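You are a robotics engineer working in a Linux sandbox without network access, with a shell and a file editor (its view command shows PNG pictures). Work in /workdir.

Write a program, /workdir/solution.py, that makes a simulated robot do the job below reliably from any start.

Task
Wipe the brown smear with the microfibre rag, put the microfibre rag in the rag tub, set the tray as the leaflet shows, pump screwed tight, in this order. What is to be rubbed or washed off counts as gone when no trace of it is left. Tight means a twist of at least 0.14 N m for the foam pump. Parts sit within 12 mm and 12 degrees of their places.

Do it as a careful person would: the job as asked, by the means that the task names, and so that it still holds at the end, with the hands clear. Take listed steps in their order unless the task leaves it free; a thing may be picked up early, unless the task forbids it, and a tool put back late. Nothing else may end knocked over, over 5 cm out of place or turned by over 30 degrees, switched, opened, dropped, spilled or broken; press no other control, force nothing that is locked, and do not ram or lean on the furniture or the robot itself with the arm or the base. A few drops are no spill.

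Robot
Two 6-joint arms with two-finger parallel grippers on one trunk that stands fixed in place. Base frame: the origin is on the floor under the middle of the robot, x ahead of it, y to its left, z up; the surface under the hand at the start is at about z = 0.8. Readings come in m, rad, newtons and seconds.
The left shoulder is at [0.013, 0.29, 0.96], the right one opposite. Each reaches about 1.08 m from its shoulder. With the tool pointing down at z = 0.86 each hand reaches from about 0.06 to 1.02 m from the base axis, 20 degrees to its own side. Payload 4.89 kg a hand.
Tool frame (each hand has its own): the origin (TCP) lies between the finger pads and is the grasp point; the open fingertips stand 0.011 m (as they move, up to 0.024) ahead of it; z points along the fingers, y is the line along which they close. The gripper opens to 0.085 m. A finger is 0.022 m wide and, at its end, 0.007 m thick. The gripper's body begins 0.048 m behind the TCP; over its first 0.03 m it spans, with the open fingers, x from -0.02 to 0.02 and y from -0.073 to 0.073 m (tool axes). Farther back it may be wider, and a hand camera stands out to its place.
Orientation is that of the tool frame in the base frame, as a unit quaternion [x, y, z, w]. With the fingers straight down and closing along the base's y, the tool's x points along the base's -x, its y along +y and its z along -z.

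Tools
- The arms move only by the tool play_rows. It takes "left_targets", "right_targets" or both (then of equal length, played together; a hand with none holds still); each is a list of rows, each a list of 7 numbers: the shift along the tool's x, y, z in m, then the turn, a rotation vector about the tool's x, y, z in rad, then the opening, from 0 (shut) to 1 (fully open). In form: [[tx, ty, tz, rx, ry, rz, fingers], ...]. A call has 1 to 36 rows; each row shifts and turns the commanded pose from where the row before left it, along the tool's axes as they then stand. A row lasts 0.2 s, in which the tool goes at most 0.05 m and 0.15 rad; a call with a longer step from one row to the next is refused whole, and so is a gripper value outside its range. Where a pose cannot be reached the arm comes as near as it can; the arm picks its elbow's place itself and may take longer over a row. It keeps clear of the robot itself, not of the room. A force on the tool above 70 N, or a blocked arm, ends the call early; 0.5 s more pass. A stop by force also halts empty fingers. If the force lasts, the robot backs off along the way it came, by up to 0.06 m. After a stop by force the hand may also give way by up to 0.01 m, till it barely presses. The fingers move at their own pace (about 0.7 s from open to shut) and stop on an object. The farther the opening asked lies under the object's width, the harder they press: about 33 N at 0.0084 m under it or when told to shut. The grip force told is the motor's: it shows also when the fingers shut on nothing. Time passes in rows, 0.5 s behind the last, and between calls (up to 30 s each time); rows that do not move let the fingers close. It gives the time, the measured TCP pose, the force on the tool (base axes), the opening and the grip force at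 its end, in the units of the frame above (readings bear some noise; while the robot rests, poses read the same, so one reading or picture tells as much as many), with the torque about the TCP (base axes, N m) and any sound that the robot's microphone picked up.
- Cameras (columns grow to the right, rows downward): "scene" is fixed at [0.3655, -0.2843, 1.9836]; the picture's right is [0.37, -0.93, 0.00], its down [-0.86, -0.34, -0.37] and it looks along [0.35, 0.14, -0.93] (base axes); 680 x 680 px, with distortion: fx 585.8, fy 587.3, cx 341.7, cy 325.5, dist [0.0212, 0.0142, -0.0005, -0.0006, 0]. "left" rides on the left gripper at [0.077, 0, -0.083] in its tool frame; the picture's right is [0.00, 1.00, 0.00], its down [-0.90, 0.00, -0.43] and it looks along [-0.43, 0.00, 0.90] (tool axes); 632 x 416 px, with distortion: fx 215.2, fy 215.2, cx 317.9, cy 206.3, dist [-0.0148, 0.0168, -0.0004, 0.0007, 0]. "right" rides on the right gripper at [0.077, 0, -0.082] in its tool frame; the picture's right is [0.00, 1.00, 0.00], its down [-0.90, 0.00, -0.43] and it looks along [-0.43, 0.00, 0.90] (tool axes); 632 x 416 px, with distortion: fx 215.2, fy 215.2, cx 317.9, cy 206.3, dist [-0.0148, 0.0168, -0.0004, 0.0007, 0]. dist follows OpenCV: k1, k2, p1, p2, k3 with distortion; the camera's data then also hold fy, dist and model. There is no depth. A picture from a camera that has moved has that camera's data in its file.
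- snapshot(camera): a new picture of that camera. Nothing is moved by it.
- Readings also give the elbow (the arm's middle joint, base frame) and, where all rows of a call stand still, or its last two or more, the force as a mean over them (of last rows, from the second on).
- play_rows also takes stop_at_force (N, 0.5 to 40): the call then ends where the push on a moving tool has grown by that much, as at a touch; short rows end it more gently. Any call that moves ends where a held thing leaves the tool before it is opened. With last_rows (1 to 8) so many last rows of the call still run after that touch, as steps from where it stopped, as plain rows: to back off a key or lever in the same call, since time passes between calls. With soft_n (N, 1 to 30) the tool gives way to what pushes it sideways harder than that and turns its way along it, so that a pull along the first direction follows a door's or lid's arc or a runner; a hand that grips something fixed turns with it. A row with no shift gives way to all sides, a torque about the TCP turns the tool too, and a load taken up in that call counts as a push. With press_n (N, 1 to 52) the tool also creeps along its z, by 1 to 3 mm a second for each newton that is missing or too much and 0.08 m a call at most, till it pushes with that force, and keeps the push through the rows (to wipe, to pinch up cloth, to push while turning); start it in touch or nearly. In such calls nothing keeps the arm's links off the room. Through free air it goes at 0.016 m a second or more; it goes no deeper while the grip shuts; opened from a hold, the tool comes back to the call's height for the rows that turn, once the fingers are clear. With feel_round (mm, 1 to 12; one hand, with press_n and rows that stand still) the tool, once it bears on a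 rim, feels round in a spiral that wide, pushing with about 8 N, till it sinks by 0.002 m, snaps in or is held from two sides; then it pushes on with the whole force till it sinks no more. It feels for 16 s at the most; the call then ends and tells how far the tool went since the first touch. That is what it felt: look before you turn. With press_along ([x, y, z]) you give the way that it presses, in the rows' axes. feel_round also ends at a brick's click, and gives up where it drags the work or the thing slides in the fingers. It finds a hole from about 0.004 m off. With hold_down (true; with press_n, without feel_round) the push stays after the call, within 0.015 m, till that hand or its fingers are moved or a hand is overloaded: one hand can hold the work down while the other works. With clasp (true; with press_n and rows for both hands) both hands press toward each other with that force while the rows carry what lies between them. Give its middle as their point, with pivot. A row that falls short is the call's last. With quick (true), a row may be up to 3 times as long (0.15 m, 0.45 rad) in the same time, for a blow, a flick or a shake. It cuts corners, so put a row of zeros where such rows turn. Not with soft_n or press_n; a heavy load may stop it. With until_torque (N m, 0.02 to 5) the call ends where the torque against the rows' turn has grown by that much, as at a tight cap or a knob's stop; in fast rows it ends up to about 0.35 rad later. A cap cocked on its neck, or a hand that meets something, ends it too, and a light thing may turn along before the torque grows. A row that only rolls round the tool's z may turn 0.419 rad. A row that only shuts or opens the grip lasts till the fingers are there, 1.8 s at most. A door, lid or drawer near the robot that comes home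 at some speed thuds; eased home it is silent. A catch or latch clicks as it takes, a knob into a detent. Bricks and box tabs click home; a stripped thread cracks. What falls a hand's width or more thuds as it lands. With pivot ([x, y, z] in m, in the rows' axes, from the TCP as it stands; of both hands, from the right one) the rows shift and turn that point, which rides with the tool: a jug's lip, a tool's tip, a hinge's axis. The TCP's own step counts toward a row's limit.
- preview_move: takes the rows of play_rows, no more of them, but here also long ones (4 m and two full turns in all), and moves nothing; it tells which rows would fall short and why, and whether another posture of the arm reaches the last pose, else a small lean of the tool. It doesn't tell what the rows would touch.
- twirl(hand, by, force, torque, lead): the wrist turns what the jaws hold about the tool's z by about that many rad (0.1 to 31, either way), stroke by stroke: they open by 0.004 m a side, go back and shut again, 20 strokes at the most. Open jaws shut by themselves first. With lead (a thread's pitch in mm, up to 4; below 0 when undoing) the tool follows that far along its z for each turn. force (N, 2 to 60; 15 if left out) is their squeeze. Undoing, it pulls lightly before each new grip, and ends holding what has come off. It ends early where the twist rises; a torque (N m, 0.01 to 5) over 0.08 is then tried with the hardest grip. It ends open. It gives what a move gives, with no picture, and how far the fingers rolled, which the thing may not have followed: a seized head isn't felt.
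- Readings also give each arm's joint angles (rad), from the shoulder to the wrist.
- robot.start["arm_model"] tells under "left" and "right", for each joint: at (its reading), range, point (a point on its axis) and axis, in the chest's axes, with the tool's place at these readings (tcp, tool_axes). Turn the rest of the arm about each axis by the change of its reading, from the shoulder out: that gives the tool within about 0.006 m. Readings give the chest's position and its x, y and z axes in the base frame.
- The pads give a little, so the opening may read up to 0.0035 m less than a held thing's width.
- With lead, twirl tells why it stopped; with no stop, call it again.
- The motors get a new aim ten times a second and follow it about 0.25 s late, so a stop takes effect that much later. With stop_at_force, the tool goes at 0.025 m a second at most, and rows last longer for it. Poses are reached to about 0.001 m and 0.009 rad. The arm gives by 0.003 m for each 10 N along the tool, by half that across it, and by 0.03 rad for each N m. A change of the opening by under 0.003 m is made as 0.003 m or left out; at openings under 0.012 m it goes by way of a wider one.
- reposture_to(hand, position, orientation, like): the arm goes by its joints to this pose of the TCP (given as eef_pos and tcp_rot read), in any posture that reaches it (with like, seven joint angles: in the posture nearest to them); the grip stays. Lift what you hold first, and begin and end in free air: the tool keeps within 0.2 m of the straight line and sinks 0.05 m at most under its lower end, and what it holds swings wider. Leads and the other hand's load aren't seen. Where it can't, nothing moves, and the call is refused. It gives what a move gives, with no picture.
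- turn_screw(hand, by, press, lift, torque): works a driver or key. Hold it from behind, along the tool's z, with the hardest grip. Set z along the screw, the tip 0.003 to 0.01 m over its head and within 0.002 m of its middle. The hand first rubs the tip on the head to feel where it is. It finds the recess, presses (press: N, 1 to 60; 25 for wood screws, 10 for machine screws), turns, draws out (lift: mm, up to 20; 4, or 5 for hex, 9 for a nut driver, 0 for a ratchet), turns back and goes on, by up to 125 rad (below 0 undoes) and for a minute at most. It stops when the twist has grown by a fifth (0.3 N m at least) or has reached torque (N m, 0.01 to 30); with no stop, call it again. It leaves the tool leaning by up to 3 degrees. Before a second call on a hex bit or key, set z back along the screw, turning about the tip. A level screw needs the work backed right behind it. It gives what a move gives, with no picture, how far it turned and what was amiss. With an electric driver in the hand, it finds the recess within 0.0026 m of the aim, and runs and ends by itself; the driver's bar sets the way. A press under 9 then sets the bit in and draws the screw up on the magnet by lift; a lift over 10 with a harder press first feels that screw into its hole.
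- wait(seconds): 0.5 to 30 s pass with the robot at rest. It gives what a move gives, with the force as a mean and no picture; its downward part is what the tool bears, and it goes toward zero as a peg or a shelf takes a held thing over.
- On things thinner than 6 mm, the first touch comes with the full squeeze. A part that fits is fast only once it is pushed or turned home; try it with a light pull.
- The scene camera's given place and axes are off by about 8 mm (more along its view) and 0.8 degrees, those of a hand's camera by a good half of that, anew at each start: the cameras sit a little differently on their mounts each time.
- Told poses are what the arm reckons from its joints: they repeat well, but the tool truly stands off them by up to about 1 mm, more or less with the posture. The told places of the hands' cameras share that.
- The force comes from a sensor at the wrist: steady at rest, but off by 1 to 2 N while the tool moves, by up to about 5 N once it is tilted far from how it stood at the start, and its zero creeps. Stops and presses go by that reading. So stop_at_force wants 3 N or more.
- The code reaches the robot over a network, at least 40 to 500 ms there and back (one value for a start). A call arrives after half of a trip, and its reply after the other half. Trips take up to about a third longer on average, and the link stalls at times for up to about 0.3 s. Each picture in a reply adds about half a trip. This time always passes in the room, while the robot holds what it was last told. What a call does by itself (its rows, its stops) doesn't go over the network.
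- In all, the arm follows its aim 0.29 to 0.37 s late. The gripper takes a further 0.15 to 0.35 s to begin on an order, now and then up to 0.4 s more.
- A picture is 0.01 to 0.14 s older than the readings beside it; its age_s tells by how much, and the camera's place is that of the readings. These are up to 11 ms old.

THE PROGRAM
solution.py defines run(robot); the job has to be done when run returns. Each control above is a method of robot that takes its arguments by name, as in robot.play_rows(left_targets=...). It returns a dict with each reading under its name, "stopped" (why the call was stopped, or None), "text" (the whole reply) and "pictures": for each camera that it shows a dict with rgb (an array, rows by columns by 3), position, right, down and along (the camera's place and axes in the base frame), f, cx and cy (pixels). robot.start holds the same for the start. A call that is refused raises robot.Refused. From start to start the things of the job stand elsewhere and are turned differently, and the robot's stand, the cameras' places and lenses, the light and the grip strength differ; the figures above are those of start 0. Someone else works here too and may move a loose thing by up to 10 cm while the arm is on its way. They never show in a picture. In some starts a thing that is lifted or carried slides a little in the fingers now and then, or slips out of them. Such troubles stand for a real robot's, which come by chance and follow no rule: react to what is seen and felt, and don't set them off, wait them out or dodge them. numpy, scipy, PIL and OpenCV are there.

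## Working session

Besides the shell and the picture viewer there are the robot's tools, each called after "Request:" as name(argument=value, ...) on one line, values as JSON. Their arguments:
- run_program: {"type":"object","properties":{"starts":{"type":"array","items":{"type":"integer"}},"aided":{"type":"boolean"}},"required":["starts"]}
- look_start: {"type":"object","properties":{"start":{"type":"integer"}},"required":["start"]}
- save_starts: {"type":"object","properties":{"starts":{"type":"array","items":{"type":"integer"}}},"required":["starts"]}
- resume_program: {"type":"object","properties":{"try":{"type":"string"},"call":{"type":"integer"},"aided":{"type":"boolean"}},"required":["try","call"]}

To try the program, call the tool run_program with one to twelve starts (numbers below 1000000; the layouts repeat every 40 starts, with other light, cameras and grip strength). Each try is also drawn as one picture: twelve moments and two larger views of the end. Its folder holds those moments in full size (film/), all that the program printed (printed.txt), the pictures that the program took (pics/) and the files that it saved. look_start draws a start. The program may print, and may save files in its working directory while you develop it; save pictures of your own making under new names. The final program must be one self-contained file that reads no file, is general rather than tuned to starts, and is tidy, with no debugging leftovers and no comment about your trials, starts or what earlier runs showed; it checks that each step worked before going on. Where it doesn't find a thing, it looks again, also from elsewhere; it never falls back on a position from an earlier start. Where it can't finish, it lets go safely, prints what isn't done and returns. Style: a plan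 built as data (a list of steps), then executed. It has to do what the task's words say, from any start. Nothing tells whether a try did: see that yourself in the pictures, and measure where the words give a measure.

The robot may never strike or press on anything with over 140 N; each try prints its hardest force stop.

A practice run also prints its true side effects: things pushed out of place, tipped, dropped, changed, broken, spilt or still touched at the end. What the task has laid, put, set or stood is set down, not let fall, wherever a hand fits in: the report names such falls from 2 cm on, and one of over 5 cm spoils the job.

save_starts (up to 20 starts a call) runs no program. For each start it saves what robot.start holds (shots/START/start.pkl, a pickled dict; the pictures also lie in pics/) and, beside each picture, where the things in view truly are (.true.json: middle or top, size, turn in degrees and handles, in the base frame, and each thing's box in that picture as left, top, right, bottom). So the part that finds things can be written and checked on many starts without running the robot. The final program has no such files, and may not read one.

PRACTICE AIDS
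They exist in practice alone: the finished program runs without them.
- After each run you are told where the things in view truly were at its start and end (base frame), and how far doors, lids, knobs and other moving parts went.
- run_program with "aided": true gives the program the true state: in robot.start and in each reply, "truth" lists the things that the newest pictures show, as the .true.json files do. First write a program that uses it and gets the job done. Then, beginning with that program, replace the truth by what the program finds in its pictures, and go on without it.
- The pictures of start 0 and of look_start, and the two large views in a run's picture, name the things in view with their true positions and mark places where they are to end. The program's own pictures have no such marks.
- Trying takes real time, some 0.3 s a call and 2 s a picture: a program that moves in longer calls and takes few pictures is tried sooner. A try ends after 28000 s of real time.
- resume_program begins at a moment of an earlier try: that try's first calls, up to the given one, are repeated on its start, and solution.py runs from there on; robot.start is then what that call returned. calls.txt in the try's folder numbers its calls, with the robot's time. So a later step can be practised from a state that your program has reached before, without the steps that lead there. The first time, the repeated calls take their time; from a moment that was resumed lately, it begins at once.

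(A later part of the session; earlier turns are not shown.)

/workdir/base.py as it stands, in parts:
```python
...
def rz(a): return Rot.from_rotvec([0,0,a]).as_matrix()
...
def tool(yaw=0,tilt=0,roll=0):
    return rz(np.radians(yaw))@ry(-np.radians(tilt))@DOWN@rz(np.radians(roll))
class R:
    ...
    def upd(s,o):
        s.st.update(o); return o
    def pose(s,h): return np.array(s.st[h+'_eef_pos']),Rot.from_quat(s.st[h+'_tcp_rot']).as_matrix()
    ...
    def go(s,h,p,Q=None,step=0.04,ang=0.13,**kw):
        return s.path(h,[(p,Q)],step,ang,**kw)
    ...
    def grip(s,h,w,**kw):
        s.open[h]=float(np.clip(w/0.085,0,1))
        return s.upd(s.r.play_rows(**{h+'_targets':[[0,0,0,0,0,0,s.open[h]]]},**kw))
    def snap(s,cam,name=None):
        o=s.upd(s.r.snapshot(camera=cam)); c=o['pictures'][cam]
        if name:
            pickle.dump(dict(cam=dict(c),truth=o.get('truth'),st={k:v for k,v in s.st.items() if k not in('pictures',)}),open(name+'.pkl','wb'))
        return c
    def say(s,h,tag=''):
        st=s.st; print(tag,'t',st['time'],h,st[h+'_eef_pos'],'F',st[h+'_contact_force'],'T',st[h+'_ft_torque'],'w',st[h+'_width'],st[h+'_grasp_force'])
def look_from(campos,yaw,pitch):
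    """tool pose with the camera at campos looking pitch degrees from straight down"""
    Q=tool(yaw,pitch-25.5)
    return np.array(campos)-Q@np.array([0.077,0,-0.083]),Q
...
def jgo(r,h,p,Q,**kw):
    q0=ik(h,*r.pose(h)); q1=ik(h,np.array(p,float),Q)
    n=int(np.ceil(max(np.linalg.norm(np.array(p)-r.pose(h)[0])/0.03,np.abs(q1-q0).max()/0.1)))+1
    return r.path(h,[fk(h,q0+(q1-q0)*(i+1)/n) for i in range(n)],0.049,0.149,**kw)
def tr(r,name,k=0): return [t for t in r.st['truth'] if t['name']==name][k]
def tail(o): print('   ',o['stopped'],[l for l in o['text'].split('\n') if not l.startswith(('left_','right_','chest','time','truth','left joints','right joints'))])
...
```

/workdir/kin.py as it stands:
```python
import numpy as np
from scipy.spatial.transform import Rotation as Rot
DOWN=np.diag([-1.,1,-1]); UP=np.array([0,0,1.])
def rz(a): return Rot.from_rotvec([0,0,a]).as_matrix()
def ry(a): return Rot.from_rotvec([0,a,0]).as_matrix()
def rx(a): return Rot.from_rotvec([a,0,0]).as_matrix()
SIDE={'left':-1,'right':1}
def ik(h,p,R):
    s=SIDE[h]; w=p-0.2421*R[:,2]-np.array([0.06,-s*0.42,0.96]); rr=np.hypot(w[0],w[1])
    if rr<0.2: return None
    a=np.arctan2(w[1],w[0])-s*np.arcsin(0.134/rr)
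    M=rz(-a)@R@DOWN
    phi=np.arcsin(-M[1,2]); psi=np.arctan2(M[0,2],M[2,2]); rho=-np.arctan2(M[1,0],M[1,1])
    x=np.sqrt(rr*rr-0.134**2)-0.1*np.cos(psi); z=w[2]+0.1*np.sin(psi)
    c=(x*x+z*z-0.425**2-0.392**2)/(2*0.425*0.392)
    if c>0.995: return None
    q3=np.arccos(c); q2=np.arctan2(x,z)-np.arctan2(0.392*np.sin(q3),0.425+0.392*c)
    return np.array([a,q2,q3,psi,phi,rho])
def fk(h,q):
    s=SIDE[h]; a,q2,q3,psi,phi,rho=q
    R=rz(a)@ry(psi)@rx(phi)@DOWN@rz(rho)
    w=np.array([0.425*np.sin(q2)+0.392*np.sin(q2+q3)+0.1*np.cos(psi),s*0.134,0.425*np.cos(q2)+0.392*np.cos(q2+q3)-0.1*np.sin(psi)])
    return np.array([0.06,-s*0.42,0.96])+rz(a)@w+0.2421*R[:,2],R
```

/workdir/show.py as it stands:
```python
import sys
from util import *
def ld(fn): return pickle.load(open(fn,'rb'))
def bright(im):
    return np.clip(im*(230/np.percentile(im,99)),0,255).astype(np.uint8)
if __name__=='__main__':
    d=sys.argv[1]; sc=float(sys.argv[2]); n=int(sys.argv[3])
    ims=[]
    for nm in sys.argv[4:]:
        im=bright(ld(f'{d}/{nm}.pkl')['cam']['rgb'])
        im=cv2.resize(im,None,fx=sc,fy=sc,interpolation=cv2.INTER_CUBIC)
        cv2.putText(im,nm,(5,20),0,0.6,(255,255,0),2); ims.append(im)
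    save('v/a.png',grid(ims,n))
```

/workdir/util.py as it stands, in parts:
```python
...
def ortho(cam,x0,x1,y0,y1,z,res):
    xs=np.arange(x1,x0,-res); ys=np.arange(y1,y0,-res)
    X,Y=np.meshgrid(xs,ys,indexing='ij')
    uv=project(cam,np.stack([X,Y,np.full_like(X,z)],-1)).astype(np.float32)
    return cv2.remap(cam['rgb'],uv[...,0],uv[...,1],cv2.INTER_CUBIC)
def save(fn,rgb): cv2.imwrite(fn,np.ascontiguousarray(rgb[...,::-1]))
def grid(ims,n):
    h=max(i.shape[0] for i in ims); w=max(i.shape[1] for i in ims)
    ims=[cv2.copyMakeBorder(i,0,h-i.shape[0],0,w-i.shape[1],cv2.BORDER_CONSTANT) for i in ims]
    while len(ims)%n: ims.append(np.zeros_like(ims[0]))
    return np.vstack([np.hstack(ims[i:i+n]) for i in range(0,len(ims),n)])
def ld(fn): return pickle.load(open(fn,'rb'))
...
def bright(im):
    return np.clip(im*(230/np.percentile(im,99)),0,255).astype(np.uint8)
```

```bash
cd /workdir; grep -v None runs/009_start0/printed.txt | head -24 | cut -c1-140 | paste - - | awk '{$2=$4="";print}' | cut -c1-220; grep -o "stopped.*" runs/009_start0/printed.txt | head -3
```

```text
up  171.7  [0.7891, -0.1495, 1.022] F [0.7, 0.0, -0.1] T [0.0, 0.09, 0.0] w 0.0604 0.1 rho 2.723 pump [0.795, -0.141, 0.906] 139.0 0 [0.824, 0.989] bottle [0.79, -0.147, 0.866] -142.0 0
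grip  182.4  [0.79, -0.1476, 0.9453] F [0.8, -0.4, -0.2] T [0.09, 0.2, 0.0] w 0.0372 32.8 rho -0.66 pump [0.796, -0.141, 0.906] 139.0 0 [0.824, 0.989] bottle [0.791, -0.147, 0.866] -142.0 0
turn  185.7  [0.79, -0.1474, 0.9446] F [-1.6, 0.0, 16.7] T [0.1, 0.39, 0.02] w 0.0372 33.0 rho 0.235 pump [0.799, -0.148, 0.906] 87.0 0 [0.823, 0.988] bottle [0.791, -0.147, 0.866] -142.0 0
turn  189.1  [0.7904, -0.1469, 0.944] F [-0.9, 0.5, 17.8] T [0.22, 0.43, 0.03] w 0.0372 32.7 rho 1.135 pump [0.796, -0.154, 0.905] 36.0 0 [0.823, 0.988] bottle [0.791, -0.147, 0.866] -142.0 0
turn  192.4  [0.7906, -0.1474, 0.9435] F [0.4, 0.6, 19.3] T [0.11, 0.44, 0.0] w 0.0372 32.3 rho 2.032 pump [0.789, -0.155, 0.905] -15.0 0 [0.822, 0.987] bottle [0.791, -0.148, 0.866] -143.0 0
up  195.8  [0.7902, -0.1478, 1.0176] F [0.4, -0.5, -0.3] T [0.06, 0.04, 0.0] w 0.06 0.1 rho 2.034 pump [0.789, -0.155, 0.905] -15.0 0 [0.822, 0.987] bottle [0.791, -0.148, 0.866] -143.0 0
grip  206.8  [0.7905, -0.1476, 0.9432] F [0.5, -0.6, 0.6] T [0.1, 0.07, 0.0] w 0.0372 31.9 rho -1.121 pump [0.789, -0.155, 0.905] -15.0 0 [0.822, 0.987] bottle [0.791, -0.147, 0.866] -143.0 0
turn  210.1  [0.7908, -0.1474, 0.9425] F [-1.9, -1.2, 21.9] T [0.0, 0.42, 0.02] w 0.0372 32.1 rho -0.223 pump [0.784, -0.15, 0.904] -67.0 0 [0.821, 0.986] bottle [0.791, -0.147, 0.866] -143.0 0
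turn  214.6  [0.7911, -0.1481, 0.9423] F [-1.1, -0.1, 22.9] T [0.03, 0.31, 0.05] w 0.0372 32.4 rho 0.674 pump [0.785, -0.144, 0.904] -118.0 0 [0.821, 0.986] bottle [0.791, -0.148, 0.866] -175.0 0
turn  219.6  [0.7914, -0.1478, 0.9423] F [-0.2, -1.5, 20.2] T [0.09, 0.19, 0.07] w 0.0372 33.0 rho 1.572 pump [0.79, -0.14, 0.904] -170.0 0 [0.821, 0.986] bottle [0.791, -0.148, 0.866] 135.0 0
turn  224.5  [0.7916, -0.1468, 0.9422] F [-0.1, -0.4, 19.0] T [0.09, 0.11, 0.09] w 0.0372 32.4 rho 2.475 pump [0.797, -0.141, 0.904] 139.0 0 [0.821, 0.986] bottle [0.792, -0.147, 0.866] 83.0 0
up  227.9  [0.7913, -0.1474, 1.0157] F [0.3, -0.1, -0.4] T [0.01, 0.04, 0.0] w 0.06 0.1 rho 2.475 pump [0.797, -0.141, 0.904] 139.0 0 [0.821, 0.986] bottle [0.792, -0.147, 0.866] 83.0 0
```

```bash
cd /workdir
cat base.py > solution.py; cat >> solution.py <<'E'
def run(robot):
    r=R(robot); t0=time.time(); L='left'; H='right'; r.open[H]=0
    def rep(tag):
        r.snap('scene'); a,b=tr(r,'foam pump'),tr(r,'foam wash bottle'); r.say(H,tag); print('    L',r.st['left_contact_force'],r.st['left_ft_torque'],'rho',round(ik(H,*r.pose(H))[5],3),'pump',a['yaw'],a['foot_top_z'],'bottle',b['centre'],b['yaw'],b['tilt'])
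        return a,b
    r.grip(H,0.085); r.go(H,r.pose(H)[0]+[0,0,0.03]); p,Q=r.pose(H)
    Q=Q@rz(-np.pi); p[:2]=[0.794,-0.147]
    jgo(r,H,p,Q); a,b=rep('back')
    QL=tool(-55,55); c=np.array([0.794,-0.147,0.858])-0.006*QL[:,2]
    jgo(r,L,c-0.09*QL[:,2],QL); o=r.go(L,c); tail(o); r.say(L); print(c); r.grip(L,0); r.say(L); rep('held')
    p[2]=0.943; r.go(H,p); r.grip(H,0); rep('grip'); r.snap('scene','two'); r.snap(L,'twol'); r.snap(H,'twor')
    print(robot.preview_move(right_targets=[[0,0,0,0,0,0.3,0]]*12)['text'])
    print(robot.preview_move(right_targets=[[0,0,0,0,0,-0.3,0]]*7)['text'])
    for k in range(14):
        o=r.upd(robot.play_rows(right_targets=[[0,0,0,0,0,0.05,0]]*2+[[0,0,0,0,0,0,0]]*3)); tail(o); rep('more')
    print('t',time.time()-t0)
E
```

```text
(no output)
```

Request:
resume_program(try="009_start0", call=156, aided=true)

```text
start 0: the program ran to its end; ended at 311 s after 44 calls; force stops 0; side effects: wt bottle is still touched; wt pump is still touched; picture: runs/010_start0/film.png
truly, at the start (base frame, m): microfibre rag middle [0.696, -0.151, 0.807], its own corners [[0.589, -0.116, 0.805], [0.586, -0.128, 0.808], [0.782, -0.091, 0.807], [0.786, -0.089, 0.805]], 53% lying open; brown smear middle [0.678, 0.135, 0.8], turned -90.0 degrees; tub top [0.733, 0.368, 0.804], turned -75.0 degrees; guest tray middle [0.7, -0.151, 0.812], turned -89.0 degrees; foam wash bottle middle [0.959, -0.454, 0.862], turned -127.0 degrees; miniature block middle [0.699, -0.393, 0.812], turned -114.0 degrees; body lotion miniature middle [1.042, -0.546, 0.841], turned -170.0 degrees; mouth rinse miniature middle [0.891, -0.455, 0.841], turned 96.0 degrees; face gel miniature middle [0.521, -0.405, 0.841], turned 45.0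 degrees; tooth glass middle [0.884, 0.131, 0.843], turned -58.0 degrees; glass cover middle [0.793, 0.135, 0.808], turned -66.0 degrees; tooth glass middle [0.99, 0.126, 0.843], turned 9.0 degrees; glass cover middle [0.687, 0.145, 0.808], turned -147.0 degrees; china dish middle [0.696, -0.541, 0.808], turned 92.0 degrees; guest soap middle [0.724, -0.677, 0.811], turned 68.0 degrees; foam pump middle [0.802, -0.525, 0.811], turned -30.0 degrees
truly, at the end (base frame, m): microfibre rag middle [0.734, 0.381, 0.817], its own corners [[0.704, 0.429, 0.805], [0.695, 0.421, 0.809], [0.783, 0.443, 0.807], [0.779, 0.444, 0.805]], 30% lying open; tub top [0.728, 0.377, 0.804], turned -80.0 degrees; guest tray middle [0.7, -0.15, 0.812], turned -89.0 degrees; foam wash bottle middle [0.793, -0.146, 0.867], turned -128.0 degrees; miniature block middle [0.699, -0.393, 0.812], turned -114.0 degrees; body lotion miniature middle [1.042, -0.546, 0.841], turned -170.0 degrees; mouth rinse miniature middle [0.891, -0.455, 0.841], turned 96.0 degrees; tooth glass middle [0.884, 0.131, 0.843], turned -58.0 degrees; glass cover middle [0.45, 0.35, 0.808], turned -66.0 degrees; tooth glass middle [0.99, 0.126, 0.843], turned 9.0 degrees; glass cover middle [0.451, 0.25, 0.808], turned -146.0 degrees; china dish middle [0.696, -0.541, 0.808], turned 92.0 degrees; guest soap middle [0.724, -0.677, 0.811], turned 68.0 degrees; foam pump middle [0.785, -0.147, 0.904], turned -80.0 degrees; tray leaflet middle [1.048, -0.188, 0.933], turned -88.0 degrees; pump stand middle [0.873, -0.385, 0.851], turned -90.0 degrees
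-2.5, 2.9] T [-0.01, -0.18, 0.85] w 0.0364 31.8
    L [-5.0, 1.9, -1.0] [-0.21, -0.02, -0.82] rho -0.377 pump -40.0 [0.821, 0.987] bottle [0.793, -0.148, 0.867] -88.0 0
    None []
more t 293.7 right [0.795, -0.1468, 0.944] F [4.5, -2.3, 3.2] T [-0.13, -0.16, 0.77] w 0.0367 32.0
    L [-4.7, 2.2, -0.8] [-0.11, -0.05, -0.76] rho -0.28 pump -40.0 [0.821, 0.987] bottle [0.793, -0.148, 0.867] -88.0 0
    None []
more t 295.6 right [0.7952, -0.1469, 0.9438] F [4.4, -3.2, 3.5] T [-0.05, -0.1, 0.65] w 0.0367 32.4
    L [-4.7, 2.5, -1.0] [-0.2, -0.04, -0.6] rho -0.173 pump -40.0 [0.821, 0.987] bottle [0.794, -0.148, 0.867] -88.0 0
    None []
more t 297.5 right [0.7941, -0.1473, 0.9436] F [2.4, -3.6, 4.5] T [-0.11, 0.09, 0.86] w 0.0367 32.5
    L [-4.3, 2.6, -1.1] [-0.11, -0.12, -0.77] rho -0.079 pump -41.0 [0.821, 0.987] bottle [0.794, -0.148, 0.867] -88.0 1
    None []
more t 299.4 right [0.7937, -0.147, 0.9436] F [3.0, -2.2, 4.5] T [-0.05, 0.3, 0.33] w 0.0367 33.0
    L [-4.1, 0.9, -0.9] [-0.08, -0.17, -0.28] rho 0.037 pump -47.0 [0.821, 0.987] bottle [0.793, -0.147, 0.867] -94.0 0
    None []
more t 301.4 right [0.7932, -0.1462, 0.9435] F [1.9, 1.0, 1.9] T [0.12, 0.19, 0.4] w 0.0367 32.0
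    L [-1.2, -1.7, 0.0] [-0.01, -0.32, -0.39] rho 0.135 pump -53.0 [0.821, 0.986] bottle [0.793, -0.146, 0.866] -100.0 0
    None []
more t 303.3 right [0.7933, -0.1462, 0.9435] F [0.6, -1.0, 2.6] T [0.24, 0.31, 0.92] w 0.0367 32.9
    L [-1.9, 0.9, -1.2] [-0.3, 0.03, -0.84] rho 0.222 pump -57.0 [0.821, 0.986] bottle [0.793, -0.146, 0.867] -105.0 0
    None []
more t 305.2 right [0.7934, -0.1474, 0.9436] F [1.6, -2.4, 5.1] T [0.06, 0.23, 1.07] w 0.0372 33.1
    L [-2.7, 2.0, -1.0] [-0.11, 0.01, -1.02] rho 0.312 pump -62.0 [0.821, 0.987] bottle [0.793, -0.147, 0.867] -109.0 1
    None []
more t 307.1 right [0.794, -0.148, 0.944] F [2.8, -2.8, 4.2] T [-0.07, 0.07, 0.51] w 0.0372 33.1
    L [-4.6, 2.7, -1.2] [-0.14, -0.03, -0.43] rho 0.436 pump -68.0 [0.821, 0.987] bottle [0.794, -0.149, 0.867] -116.0 1
    None []
more t 309.1 right [0.7936, -0.1472, 0.944] F [1.4, -1.3, 4.8] T [-0.03, 0.11, 0.36] w 0.0372 32.9
    L [-1.4, -1.0, -0.5] [-0.13, -0.05, -0.34] rho 0.534 pump -74.0 [0.821, 0.987] bottle [0.794, -0.148, 0.867] -122.0 1
    None []
more t 311.0 right [0.793, -0.1461, 0.9439] F [0.2, 0.2, 5.0] T [0.17, 0.24, 0.28] w 0.0372 32.4
    L [-0.8, -2.7, -0.7] [-0.18, -0.13, -0.18] rho 0.634 pump -80.0 [0.821, 0.987] bottle [0.793, -0.146, 0.867] -128.0 1
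t 111.12625622749329
```

```bash
cd /workdir; ls runs; grep -v None runs/010_start0/printed.txt | head -22 | cut -c1-200; python3 show.py runs/010_start0 1 3 two twol twor
```

```text
003_start0
004_start0
005_start0
006_start0
007_start0
008_start0
009_start0
010_start0
back t 274.0 right [0.7948, -0.1469, 0.9563] F [0.6, -0.9, 0.1] T [0.12, 0.1, 0.0] w 0.0852 0.1
    L [-0.7, -0.2, 0.1] [-0.01, -0.03, 0.05] rho -0.75 pump -37.0 [0.821, 0.986] bottle [0.795, -0.147, 0.866] -84.0 0
 t 277.6 left [0.791, -0.1431, 0.8604] F [-1.6, 2.4, -1.7] T [-0.45, -0.17, 0.06] w 0.0852 0.0
[ 0.7912 -0.143   0.8614]
 t 279.8 left [0.7911, -0.1429, 0.8609] F [-1.0, 1.5, -1.1] T [-0.41, -0.13, 0.0] w 0.0541 32.1
held t 279.8 right [0.7954, -0.1479, 0.957] F [1.2, -2.1, 1.7] T [0.06, 0.12, 0.03] w 0.086 0.1
    L [-1.0, 1.5, -1.1] [-0.41, -0.13, 0.0] rho -0.752 pump -37.0 [0.821, 0.986] bottle [0.794, -0.148, 0.866] -85.0 0
grip t 283.2 right [0.7939, -0.1464, 0.944] F [4.7, -0.3, 2.2] T [0.08, 0.02, -0.02] w 0.0367 32.5
    L [-4.5, -0.1, -1.3] [-0.07, -0.28, 0.07] rho -0.754 pump -37.0 [0.821, 0.987] bottle [0.794, -0.148, 0.867] -85.0 0
every row is in reach
every row is in reach
more t 286.0 right [0.7943, -0.1463, 0.9439] F [3.6, -0.8, 3.5] T [-0.03, -0.13, 0.66] w 0.0367 31.9
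    L [-3.2, -0.6, -0.8] [-0.06, -0.01, -0.57] rho -0.67 pump -38.0 [0.821, 0.986] bottle [0.793, -0.148, 0.867] -86.0 0
more t 287.9 right [0.7947, -0.1463, 0.944] F [2.9, -0.9, 4.0] T [0.09, -0.09, 0.46] w 0.0364 31.1
    L [-3.5, 0.1, -1.0] [-0.13, -0.08, -0.41] rho -0.563 pump -38.0 [0.821, 0.987] bottle [0.793, -0.148, 0.867] -85.0 0
more t 289.8 right [0.7947, -0.1462, 0.944] F [3.2, -1.9, 4.4] T [0.06, -0.03, 0.69] w 0.0364 29.8
    L [-3.7, 0.2, -1.0] [-0.19, -0.07, -0.6] rho -0.469 pump -38.0 [0.821, 0.987] bottle [0.793, -0.148, 0.867] -86.0 0
more t 291.8 right [0.7951, -0.1462, 0.9441] F [4.4, -2.5, 2.9] T [-0.01, -0.18, 0.85] w 0.0364 31.8
    L [-5.0, 1.9, -1.0] [-0.21, -0.02, -0.82] rho -0.377 pump -40.0 [0.821, 0.987] bottle [0.793, -0.148, 0.867] -88.0 0
more t 293.7 right [0.795, -0.1468, 0.944] F [4.5, -2.3, 3.2] T [-0.13, -0.16, 0.77] w 0.0367 32.0
    L [-4.7, 2.2, -0.8] [-0.11, -0.05, -0.76] rho -0.28 pump -40.0 [0.821, 0.987] bottle [0.793, -0.148, 0.867] -88.0 0
more t 295.6 right [0.7952, -0.1469, 0.9438] F [4.4, -3.2, 3.5] T [-0.05, -0.1, 0.65] w 0.0367 32.4
```

View /workdir/v/a.png

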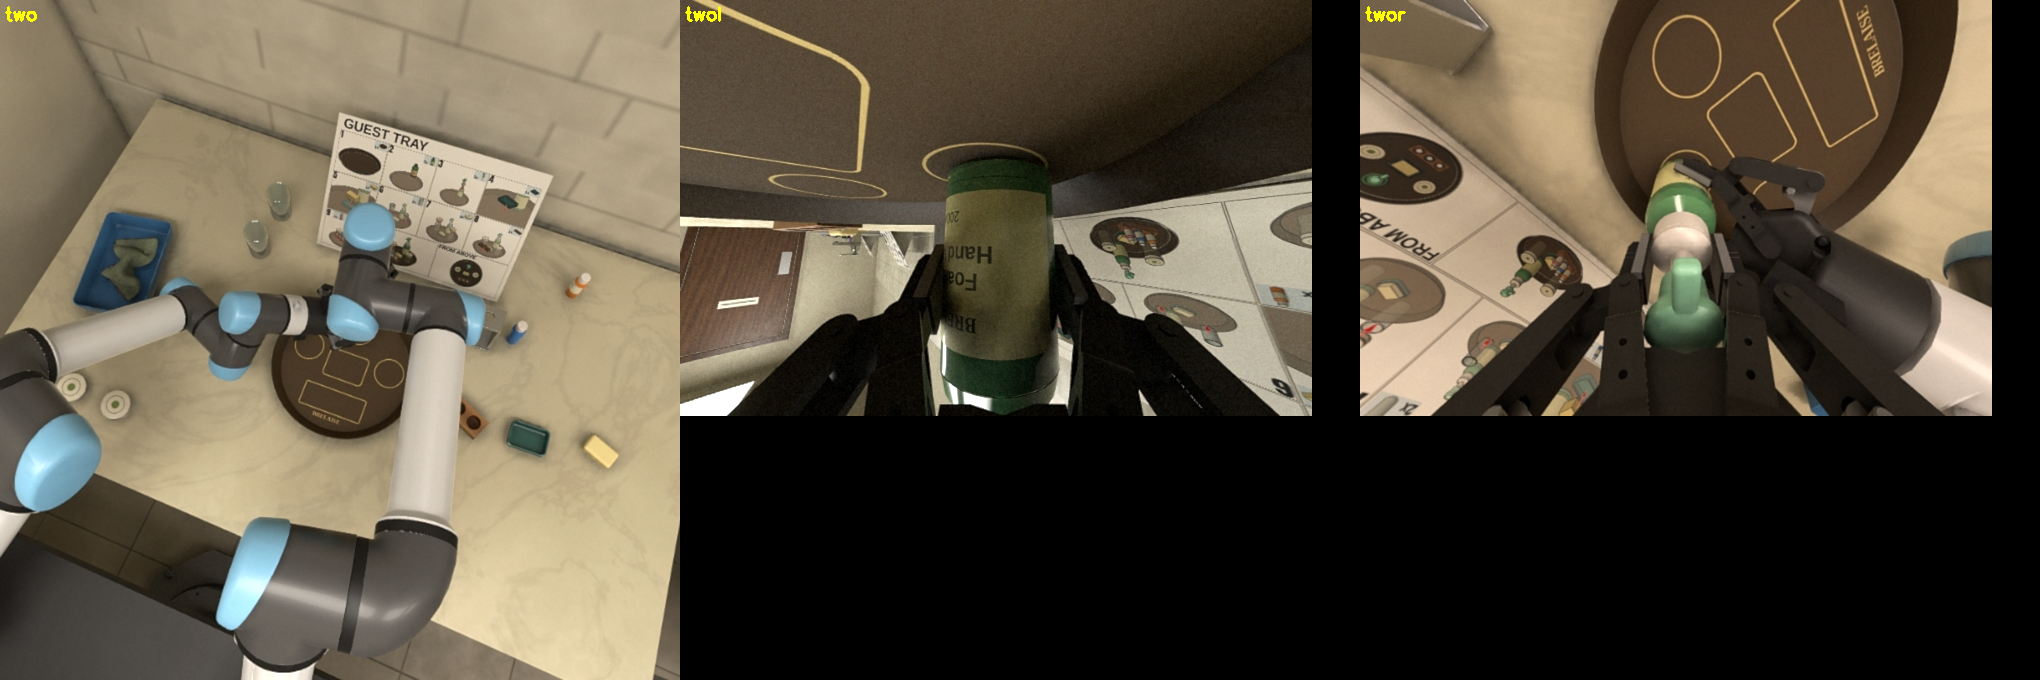

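```bash
cd /workdir
python3 -c "
from util import *
a=ld('runs/005_start0/rag5s.pkl')['cam']; b=ld('runs/007_start0/p3l.pkl')['cam']; c=ld('runs/005_start0/rag2.pkl')['cam']
ims=[bright(ortho(k,0.7-0.165,0.7+0.165,-0.151-0.165,-0.151+0.165,0.804,0.0005)) for k in (a,b,c)]
for im in ims:
    for k in range(30,660,100): im[k,::4]=(0,255,255); im[::4,k]=(0,255,255)
save('v/a.png',grid(ims,3))
"
cat base.py > solution.py; cat >> solution.py <<'E'
def run(robot):
    r=R(robot); t0=time.time(); L='left'; H='right'
    def rep(n,k=0):
        r.snap('scene'); print('  ',n,[(t['centre'],t['yaw'],t['tilt']) for t in r.st['truth'] if t['name']==n])
    r.grip(L,0.085); r.go(L,r.pose(L)[0]-0.1*r.pose(L)[1][:,2]+[0,0,0.03]); r.grip(H,0.085); r.go(H,r.pose(H)[0]+[0,0,0.1])
    jgo(r,L,[0.6,0.2,1.05],tool())
    def pp(h,name,p,Q,w,wg,q,Q2,w2,zs=1.03,force=4):
        p=np.array(p); q=np.array(q); r.open[h]=w/0.085
        jgo(r,h,[p[0]-0.02,p[1],zs],Q); r.go(h,p-0.05*Q[:,2]); r.snap(h,name.split()[-1]+'0'); r.go(h,p); r.grip(h,wg); r.say(h,name)
        r.go(h,[p[0]-0.02,p[1],zs]); r.snap(h,name.split()[-1]+'1'); jgo(r,h,[q[0]-0.02,q[1],zs],Q2); r.go(h,q+[0,0,0.03]); r.go(h,q+[0,0,0.03]); r.snap(h,name.split()[-1]+'2')
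        r.go(h,q-[0,0,0.01],stop_at_force=force); r.say(h,'set'); print('   want',q); r.grip(h,w2); r.go(h,r.pose(h)[0]-0.04*Q2[:,2]); r.go(h,[q[0]-0.04,q[1],zs]); rep(name)
    pp(L,'tooth glass',[0.884,0.131,0.868],tool(-15,15),0.085,0.046,[0.718,-0.056,0.872],tool(-15,15),0.075)
    pp(L,'glass cover',[0.451,0.25,0.822],tool(0),0.085,0.053,[0.718,-0.056,0.822+0.075],tool(0),0.07)
    jgo(r,L,[0.5,0.3,1.1],tool())
    pp(H,'miniature block',[0.699,-0.393,0.823],tool(-114),0.07,0.0,[0.618,-0.152,0.827],tool(-89),0.06)
    pp(H,'face gel miniature',[0.521,-0.405,0.88],tool(0),0.06,0.0,[0.618+0.002,-0.152-0.039,0.888],tool(0),0.035)
    jgo(r,H,*look_from([0.62,-0.15,1.06],0,0)); r.snap(H,'top')
    print('t',time.time()-t0)
E
```

```text
(no output)
```

View /workdir/v/a.png

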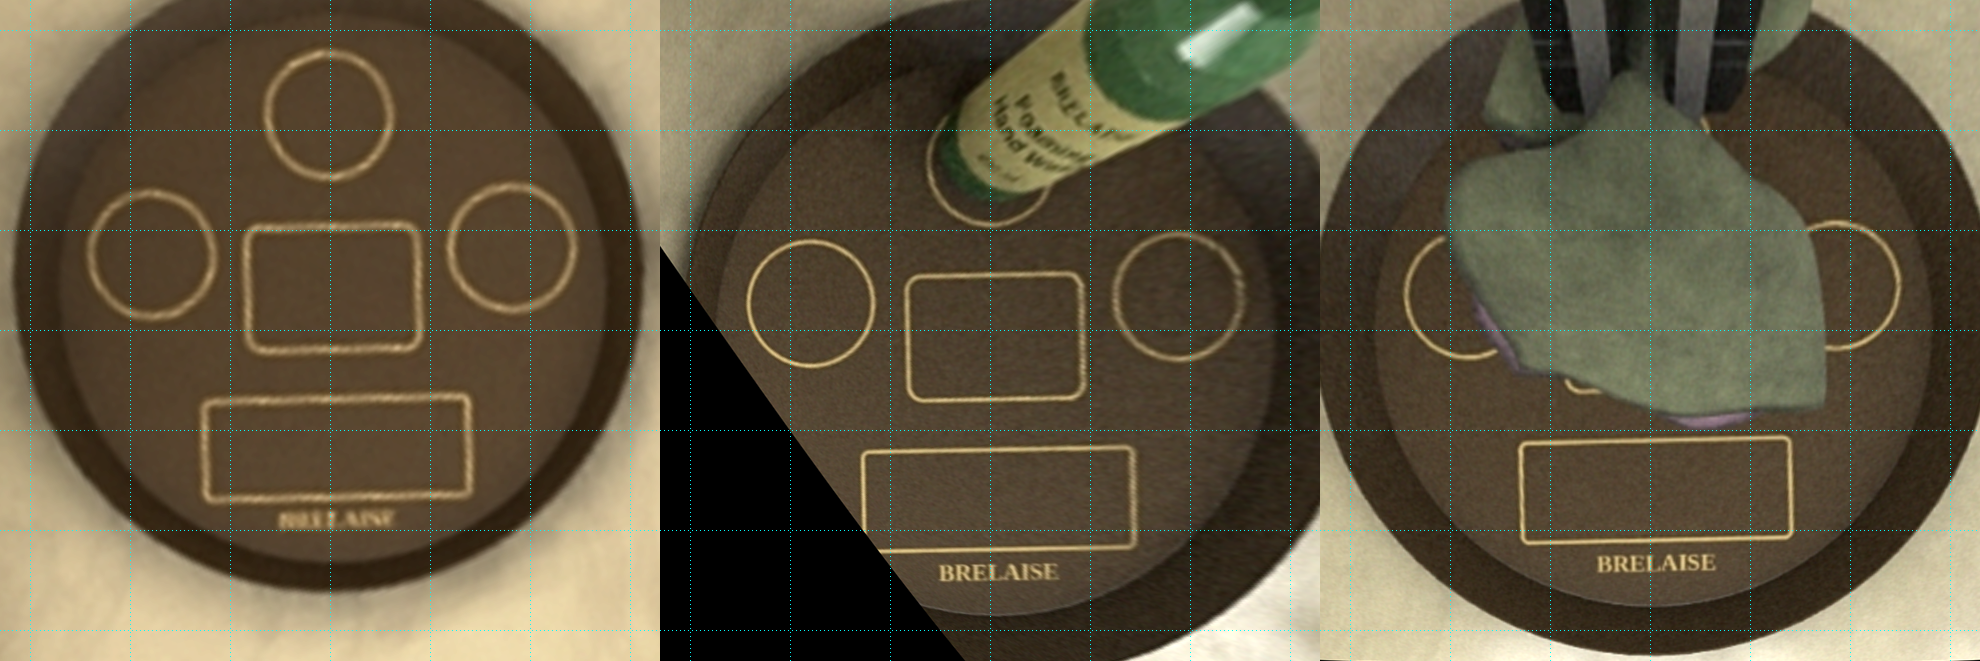

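Request:
resume_program(try="010_start0", call=200, aided=true)

```text
start 0: the program ran to its end; ended at 413 s after 72 calls; force stops 0; side effects: none; picture: runs/011_start0/film.png
truly, at the start (base frame, m): microfibre rag middle [0.696, -0.151, 0.807], its own corners [[0.589, -0.116, 0.805], [0.586, -0.128, 0.808], [0.782, -0.091, 0.807], [0.786, -0.089, 0.805]], 53% lying open; brown smear middle [0.678, 0.135, 0.8], turned -90.0 degrees; tub top [0.733, 0.368, 0.804], turned -75.0 degrees; guest tray middle [0.7, -0.151, 0.812], turned -89.0 degrees; foam wash bottle middle [0.959, -0.454, 0.862], turned -127.0 degrees; miniature block middle [0.699, -0.393, 0.812], turned -114.0 degrees; body lotion miniature middle [1.042, -0.546, 0.841], turned -170.0 degrees; mouth rinse miniature middle [0.891, -0.455, 0.841], turned 96.0 degrees; face gel miniature middle [0.521, -0.405, 0.841], turned 45.0 degrees; tooth glass middle [0.884, 0.131, 0.843], turned -58.0 degrees; glass cover middle [0.793, 0.135, 0.808], turned -66.0 degrees; tooth glass middle [0.99, 0.126, 0.843], turned 9.0 degrees; glass cover middle [0.687, 0.145, 0.808], turned -147.0 degrees; china dish middle [0.696, -0.541, 0.808], turned 92.0 degrees; guest soap middle [0.724, -0.677, 0.811], turned 68.0 degrees; foam pump middle [0.802, -0.525, 0.811], turned -30.0 degrees
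truly, at the end (base frame, m): microfibre rag middle [0.734, 0.381, 0.817], its own corners [[0.704, 0.429, 0.805], [0.695, 0.421, 0.809], [0.783, 0.443, 0.807], [0.779, 0.444, 0.805]], 30% lying open; tub top [0.728, 0.377, 0.804], turned -80.0 degrees; guest tray middle [0.7, -0.15, 0.812], turned -89.0 degrees; foam wash bottle middle [0.792, -0.147, 0.866], turned -129.0 degrees; miniature block middle [0.62, -0.153, 0.825], turned -89.0 degrees; body lotion miniature middle [1.042, -0.546, 0.841], turned -170.0 degrees; mouth rinse miniature middle [0.891, -0.455, 0.841], turned 96.0 degrees; face gel miniature middle [0.648, -0.25, 0.818], turned 54.0 degrees; tooth glass middle [0.718, -0.055, 0.847], turned -58.0 degrees; glass cover middle [0.45, 0.35, 0.808], turned -66.0 degrees; tooth glass middle [0.99, 0.126, 0.843], turned 9.0 degrees; glass cover middle [0.632, -0.077, 0.812], turned 3.0 degrees; china dish middle [0.696, -0.541, 0.808], turned 92.0 degrees; guest soap middle [0.724, -0.677, 0.811], turned 68.0 degrees; foam pump middle [0.785, -0.148, 0.904], turned -81.0 degrees; pump stand middle [0.873, -0.385, 0.851], turned -90.0 degrees
tooth glass t 328.0 left [0.8839, 0.1313, 0.8684] F [-0.1, -0.3, 0.5] T [0.1, -0.02, -0.01] w 0.05 11.1
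stopped stopped in row 1 (left hand): the force on the tool changed by as much as was asked; the commanded pose now lies on the row's line, as far along as the tool got
set t 337.5 left [0.7183, -0.0558, 0.8723] F [0.2, -1.0, 0.5] T [0.12, -0.02, 0.03] w 0.0496 10.4
   want [ 0.718 -0.056  0.872]
   tooth glass [([0.718, -0.055, 0.847], -58.0, 0), ([0.99, 0.126, 0.843], 9.0, 0)]
glass cover t 350.4 left [0.4517, 0.2498, 0.8212] F [-0.2, 0.0, 0.8] T [0.03, -0.06, -0.01] w 0.0568 12.9
set t 359.4 left [0.7111, -0.0556, 0.9652] F [0.2, -0.1, 0.3] T [0.03, 0.02, -0.01] w 0.0568 13.1
   want [ 0.718 -0.056  0.897]
   glass cover [([0.45, 0.35, 0.808], -66.0, 0), ([0.632, -0.077, 0.812], 3.0, 180)]
miniature block t 375.0 right [0.6993, -0.3938, 0.8225] F [1.3, -0.8, 0.6] T [0.1, 0.2, 0.01] w 0.042 32.4
stopped stopped in row 1 (right hand): the force on the tool changed by as much as was asked; the commanded pose now lies on the row's line, as far along as the tool got
set t 384.1 right [0.6182, -0.1517, 0.8457] F [1.0, -0.9, -0.9] T [0.13, 0.14, 0.01] w 0.042 31.7
   want [ 0.618 -0.152  0.827]
   miniature block [([0.62, -0.153, 0.825], -89.0, 8)]
face gel miniature t 398.4 right [0.5206, -0.4048, 0.8795] F [1.2, -1.1, 0.9] T [0.1, 0.17, 0.02] w 0.0269 32.8
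stopped stopped in row 1 (right hand): the force on the tool changed by as much as was asked; the commanded pose now lies on the row's line, as far along as the tool got
set t 406.6 right [0.6202, -0.1908, 0.9129] F [1.1, -0.4, 0.9] T [0.01, 0.11, 0.02] w 0.0269 33.2
   want [ 0.62  -0.191  0.888]
   face gel miniature [([0.648, -0.25, 0.818], 54.0, 90)]
t 124.17725539207458
```

```bash
cd /workdir; python3 - <<'E'
s=open('solution.py').read()
s=s.replace("    jgo(r,L,[0.6,0.2,1.05],tool())\n","    jgo(r,L,[0.6,0.2,1.05],tool()); jgo(r,H,[0.55,-0.5,1.1],tool())\n")
s=s.replace("[0.718,-0.056,0.822+0.075]","[0.718+0.0025,-0.055,0.822+0.075]")
s=s.replace("    jgo(r,H,*look_from([0.62,-0.15,1.06],0,0))","""    pp(H,'china dish',[0.696,-0.541,0.816],tool(0+2),0.085,0.07,[0.7,-0.15,0.82],tool(1),0.085,zs=1.05)
    pp(H,'guest soap',[0.724,-0.677,0.829],tool(-22),0.08,0.054,[0.7,-0.15,0.836],tool(1),0.068,zs=1.05)
    jgo(r,H,*look_from([0.62,-0.15,1.1],0,0))""")
open('solution.py','w').write(s)
E
```

```text
(no output)
```

Request:
resume_program(try="010_start0", call=200, aided=true)

```text
start 0: the program ran to its end; ended at 470 s after 105 calls; force stops 0; side effects: none; picture: runs/012_start0/film.png
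truly, at the start (base frame, m): microfibre rag middle [0.696, -0.151, 0.807], its own corners [[0.589, -0.116, 0.805], [0.586, -0.128, 0.808], [0.782, -0.091, 0.807], [0.786, -0.089, 0.805]], 53% lying open; brown smear middle [0.678, 0.135, 0.8], turned -90.0 degrees; tub top [0.733, 0.368, 0.804], turned -75.0 degrees; guest tray middle [0.7, -0.151, 0.812], turned -89.0 degrees; foam wash bottle middle [0.959, -0.454, 0.862], turned -127.0 degrees; miniature block middle [0.699, -0.393, 0.812], turned -114.0 degrees; body lotion miniature middle [1.042, -0.546, 0.841], turned -170.0 degrees; mouth rinse miniature middle [0.891, -0.455, 0.841], turned 96.0 degrees; face gel miniature middle [0.521, -0.405, 0.841], turned 45.0 degrees; tooth glass middle [0.884, 0.131, 0.843], turned -58.0 degrees; glass cover middle [0.793, 0.135, 0.808], turned -66.0 degrees; tooth glass middle [0.99, 0.126, 0.843], turned 9.0 degrees; glass cover middle [0.687, 0.145, 0.808], turned -147.0 degrees; china dish middle [0.696, -0.541, 0.808], turned 92.0 degrees; guest soap middle [0.724, -0.677, 0.811], turned 68.0 degrees; foam pump middle [0.802, -0.525, 0.811], turned -30.0 degrees
truly, at the end (base frame, m): microfibre rag middle [0.734, 0.381, 0.817], its own corners [[0.704, 0.429, 0.805], [0.695, 0.421, 0.809], [0.783, 0.443, 0.807], [0.779, 0.444, 0.805]], 30% lying open; tub top [0.728, 0.377, 0.804], turned -80.0 degrees; guest tray middle [0.7, -0.15, 0.812], turned -89.0 degrees; foam wash bottle middle [0.792, -0.147, 0.866], turned -129.0 degrees; miniature block middle [0.619, -0.151, 0.816], turned -88.0 degrees; body lotion miniature middle [1.042, -0.546, 0.841], turned -170.0 degrees; mouth rinse miniature middle [0.891, -0.455, 0.841], turned 96.0 degrees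; face gel miniature middle [0.621, -0.191, 0.85], turned 45.0 degrees; tooth glass middle [0.717, -0.055, 0.847], turned -60.0 degrees; glass cover middle [0.45, 0.35, 0.808], turned -66.0 degrees; tooth glass middle [0.99, 0.126, 0.843], turned 9.0 degrees; glass cover middle [0.722, -0.048, 0.892], turned -160.0 degrees; china dish middle [0.699, -0.15, 0.812], turned 91.0 degrees; guest soap middle [0.701, -0.15, 0.819], turned 92.0 degrees; foam pump middle [0.785, -0.148, 0.904], turned -81.0 degrees; pump stand middle [0.873, -0.385, 0.851], turned -90.0 degrees
, -0.8, 1.2] T [0.12, -0.04, 0.01] w 0.0496 11.0
   want [ 0.718 -0.056  0.872]
   tooth glass [([0.718, -0.056, 0.847], -58.0, 0), ([0.99, 0.126, 0.843], 9.0, 0)]
glass cover t 353.7 left [0.4512, 0.2503, 0.8221] F [-0.5, 0.0, 0.0] T [0.03, -0.07, -0.02] w 0.0568 10.3
stopped stopped in row 2 (left hand): the force on the tool changed by as much as was asked; the commanded pose now lies on the row's line, as far along as the tool got
set t 363.8 left [0.7204, -0.0544, 0.9098] F [-0.1, 0.0, 0.3] T [0.03, -0.02, -0.01] w 0.0568 10.5
   want [ 0.7205 -0.055   0.897 ]
   glass cover [([0.45, 0.35, 0.808], -66.0, 0), ([0.721, -0.054, 0.892], -146.0, 20)]
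miniature block t 381.8 right [0.6985, -0.3935, 0.8229] F [0.4, -0.3, 0.1] T [0.04, 0.07, 0.0] w 0.042 32.4
stopped stopped in row 1 (right hand): the force on the tool changed by as much as was asked; the commanded pose now lies on the row's line, as far along as the tool got
set t 391.7 right [0.6182, -0.1518, 0.827] F [0.6, -0.6, 1.1] T [0.07, 0.08, 0.01] w 0.042 32.3
   want [ 0.618 -0.152  0.827]
   miniature block [([0.618, -0.151, 0.816], -89.0, 0)]
face gel miniature t 405.5 right [0.5215, -0.4057, 0.8805] F [0.9, -0.3, 0.1] T [0.05, 0.12, 0.0] w 0.0269 33.1
stopped stopped in row 1 (right hand): the force on the tool changed by as much as was asked; the commanded pose now lies on the row's line, as far along as the tool got
set t 414.4 right [0.6204, -0.1909, 0.8893] F [1.0, -0.5, 1.8] T [0.08, 0.06, 0.01] w 0.0269 33.0
   want [ 0.62  -0.191  0.888]
   face gel miniature [([0.621, -0.191, 0.85], 45.0, 0)]
china dish t 426.2 right [0.6959, -0.5408, 0.8165] F [1.2, -0.9, -0.1] T [0.12, 0.15, 0.03] w 0.078 26.3
stopped stopped in row 2 (right hand): the force on the tool changed by as much as was asked; the commanded pose now lies on the row's line, as far along as the tool got
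set t 437.4 right [0.6997, -0.15, 0.8205] F [1.1, 0.1, 1.2] T [-0.03, 0.17, 0.02] w 0.078 25.7
   want [ 0.7  -0.15  0.82]
   china dish [([0.7, -0.15, 0.812], 91.0, 0)]
guest soap t 451.3 right [0.7234, -0.6766, 0.829] F [0.9, -1.2, 2.5] T [0.18, 0.11, 0.01] w 0.06 19.6
stopped stopped in row 1 (right hand): the force on the tool changed by as much as was asked; the commanded pose now lies on the row's line, as far along as the tool got
set t 462.9 right [0.7009, -0.1503, 0.8386] F [1.0, -0.1, 1.5] T [0.03, 0.2, 0.0] w 0.06 19.2
   want [ 0.7   -0.15   0.836]
   guest soap [([0.701, -0.15, 0.819], 92.0, 0)]
t 213.44395756721497
```

```bash
cd /workdir; python3 show.py runs/012_start0 1 3 glass0 glass2 cover1 cover2 block1 miniature0 miniature2 dish1 top
```

```text
(no output)
```

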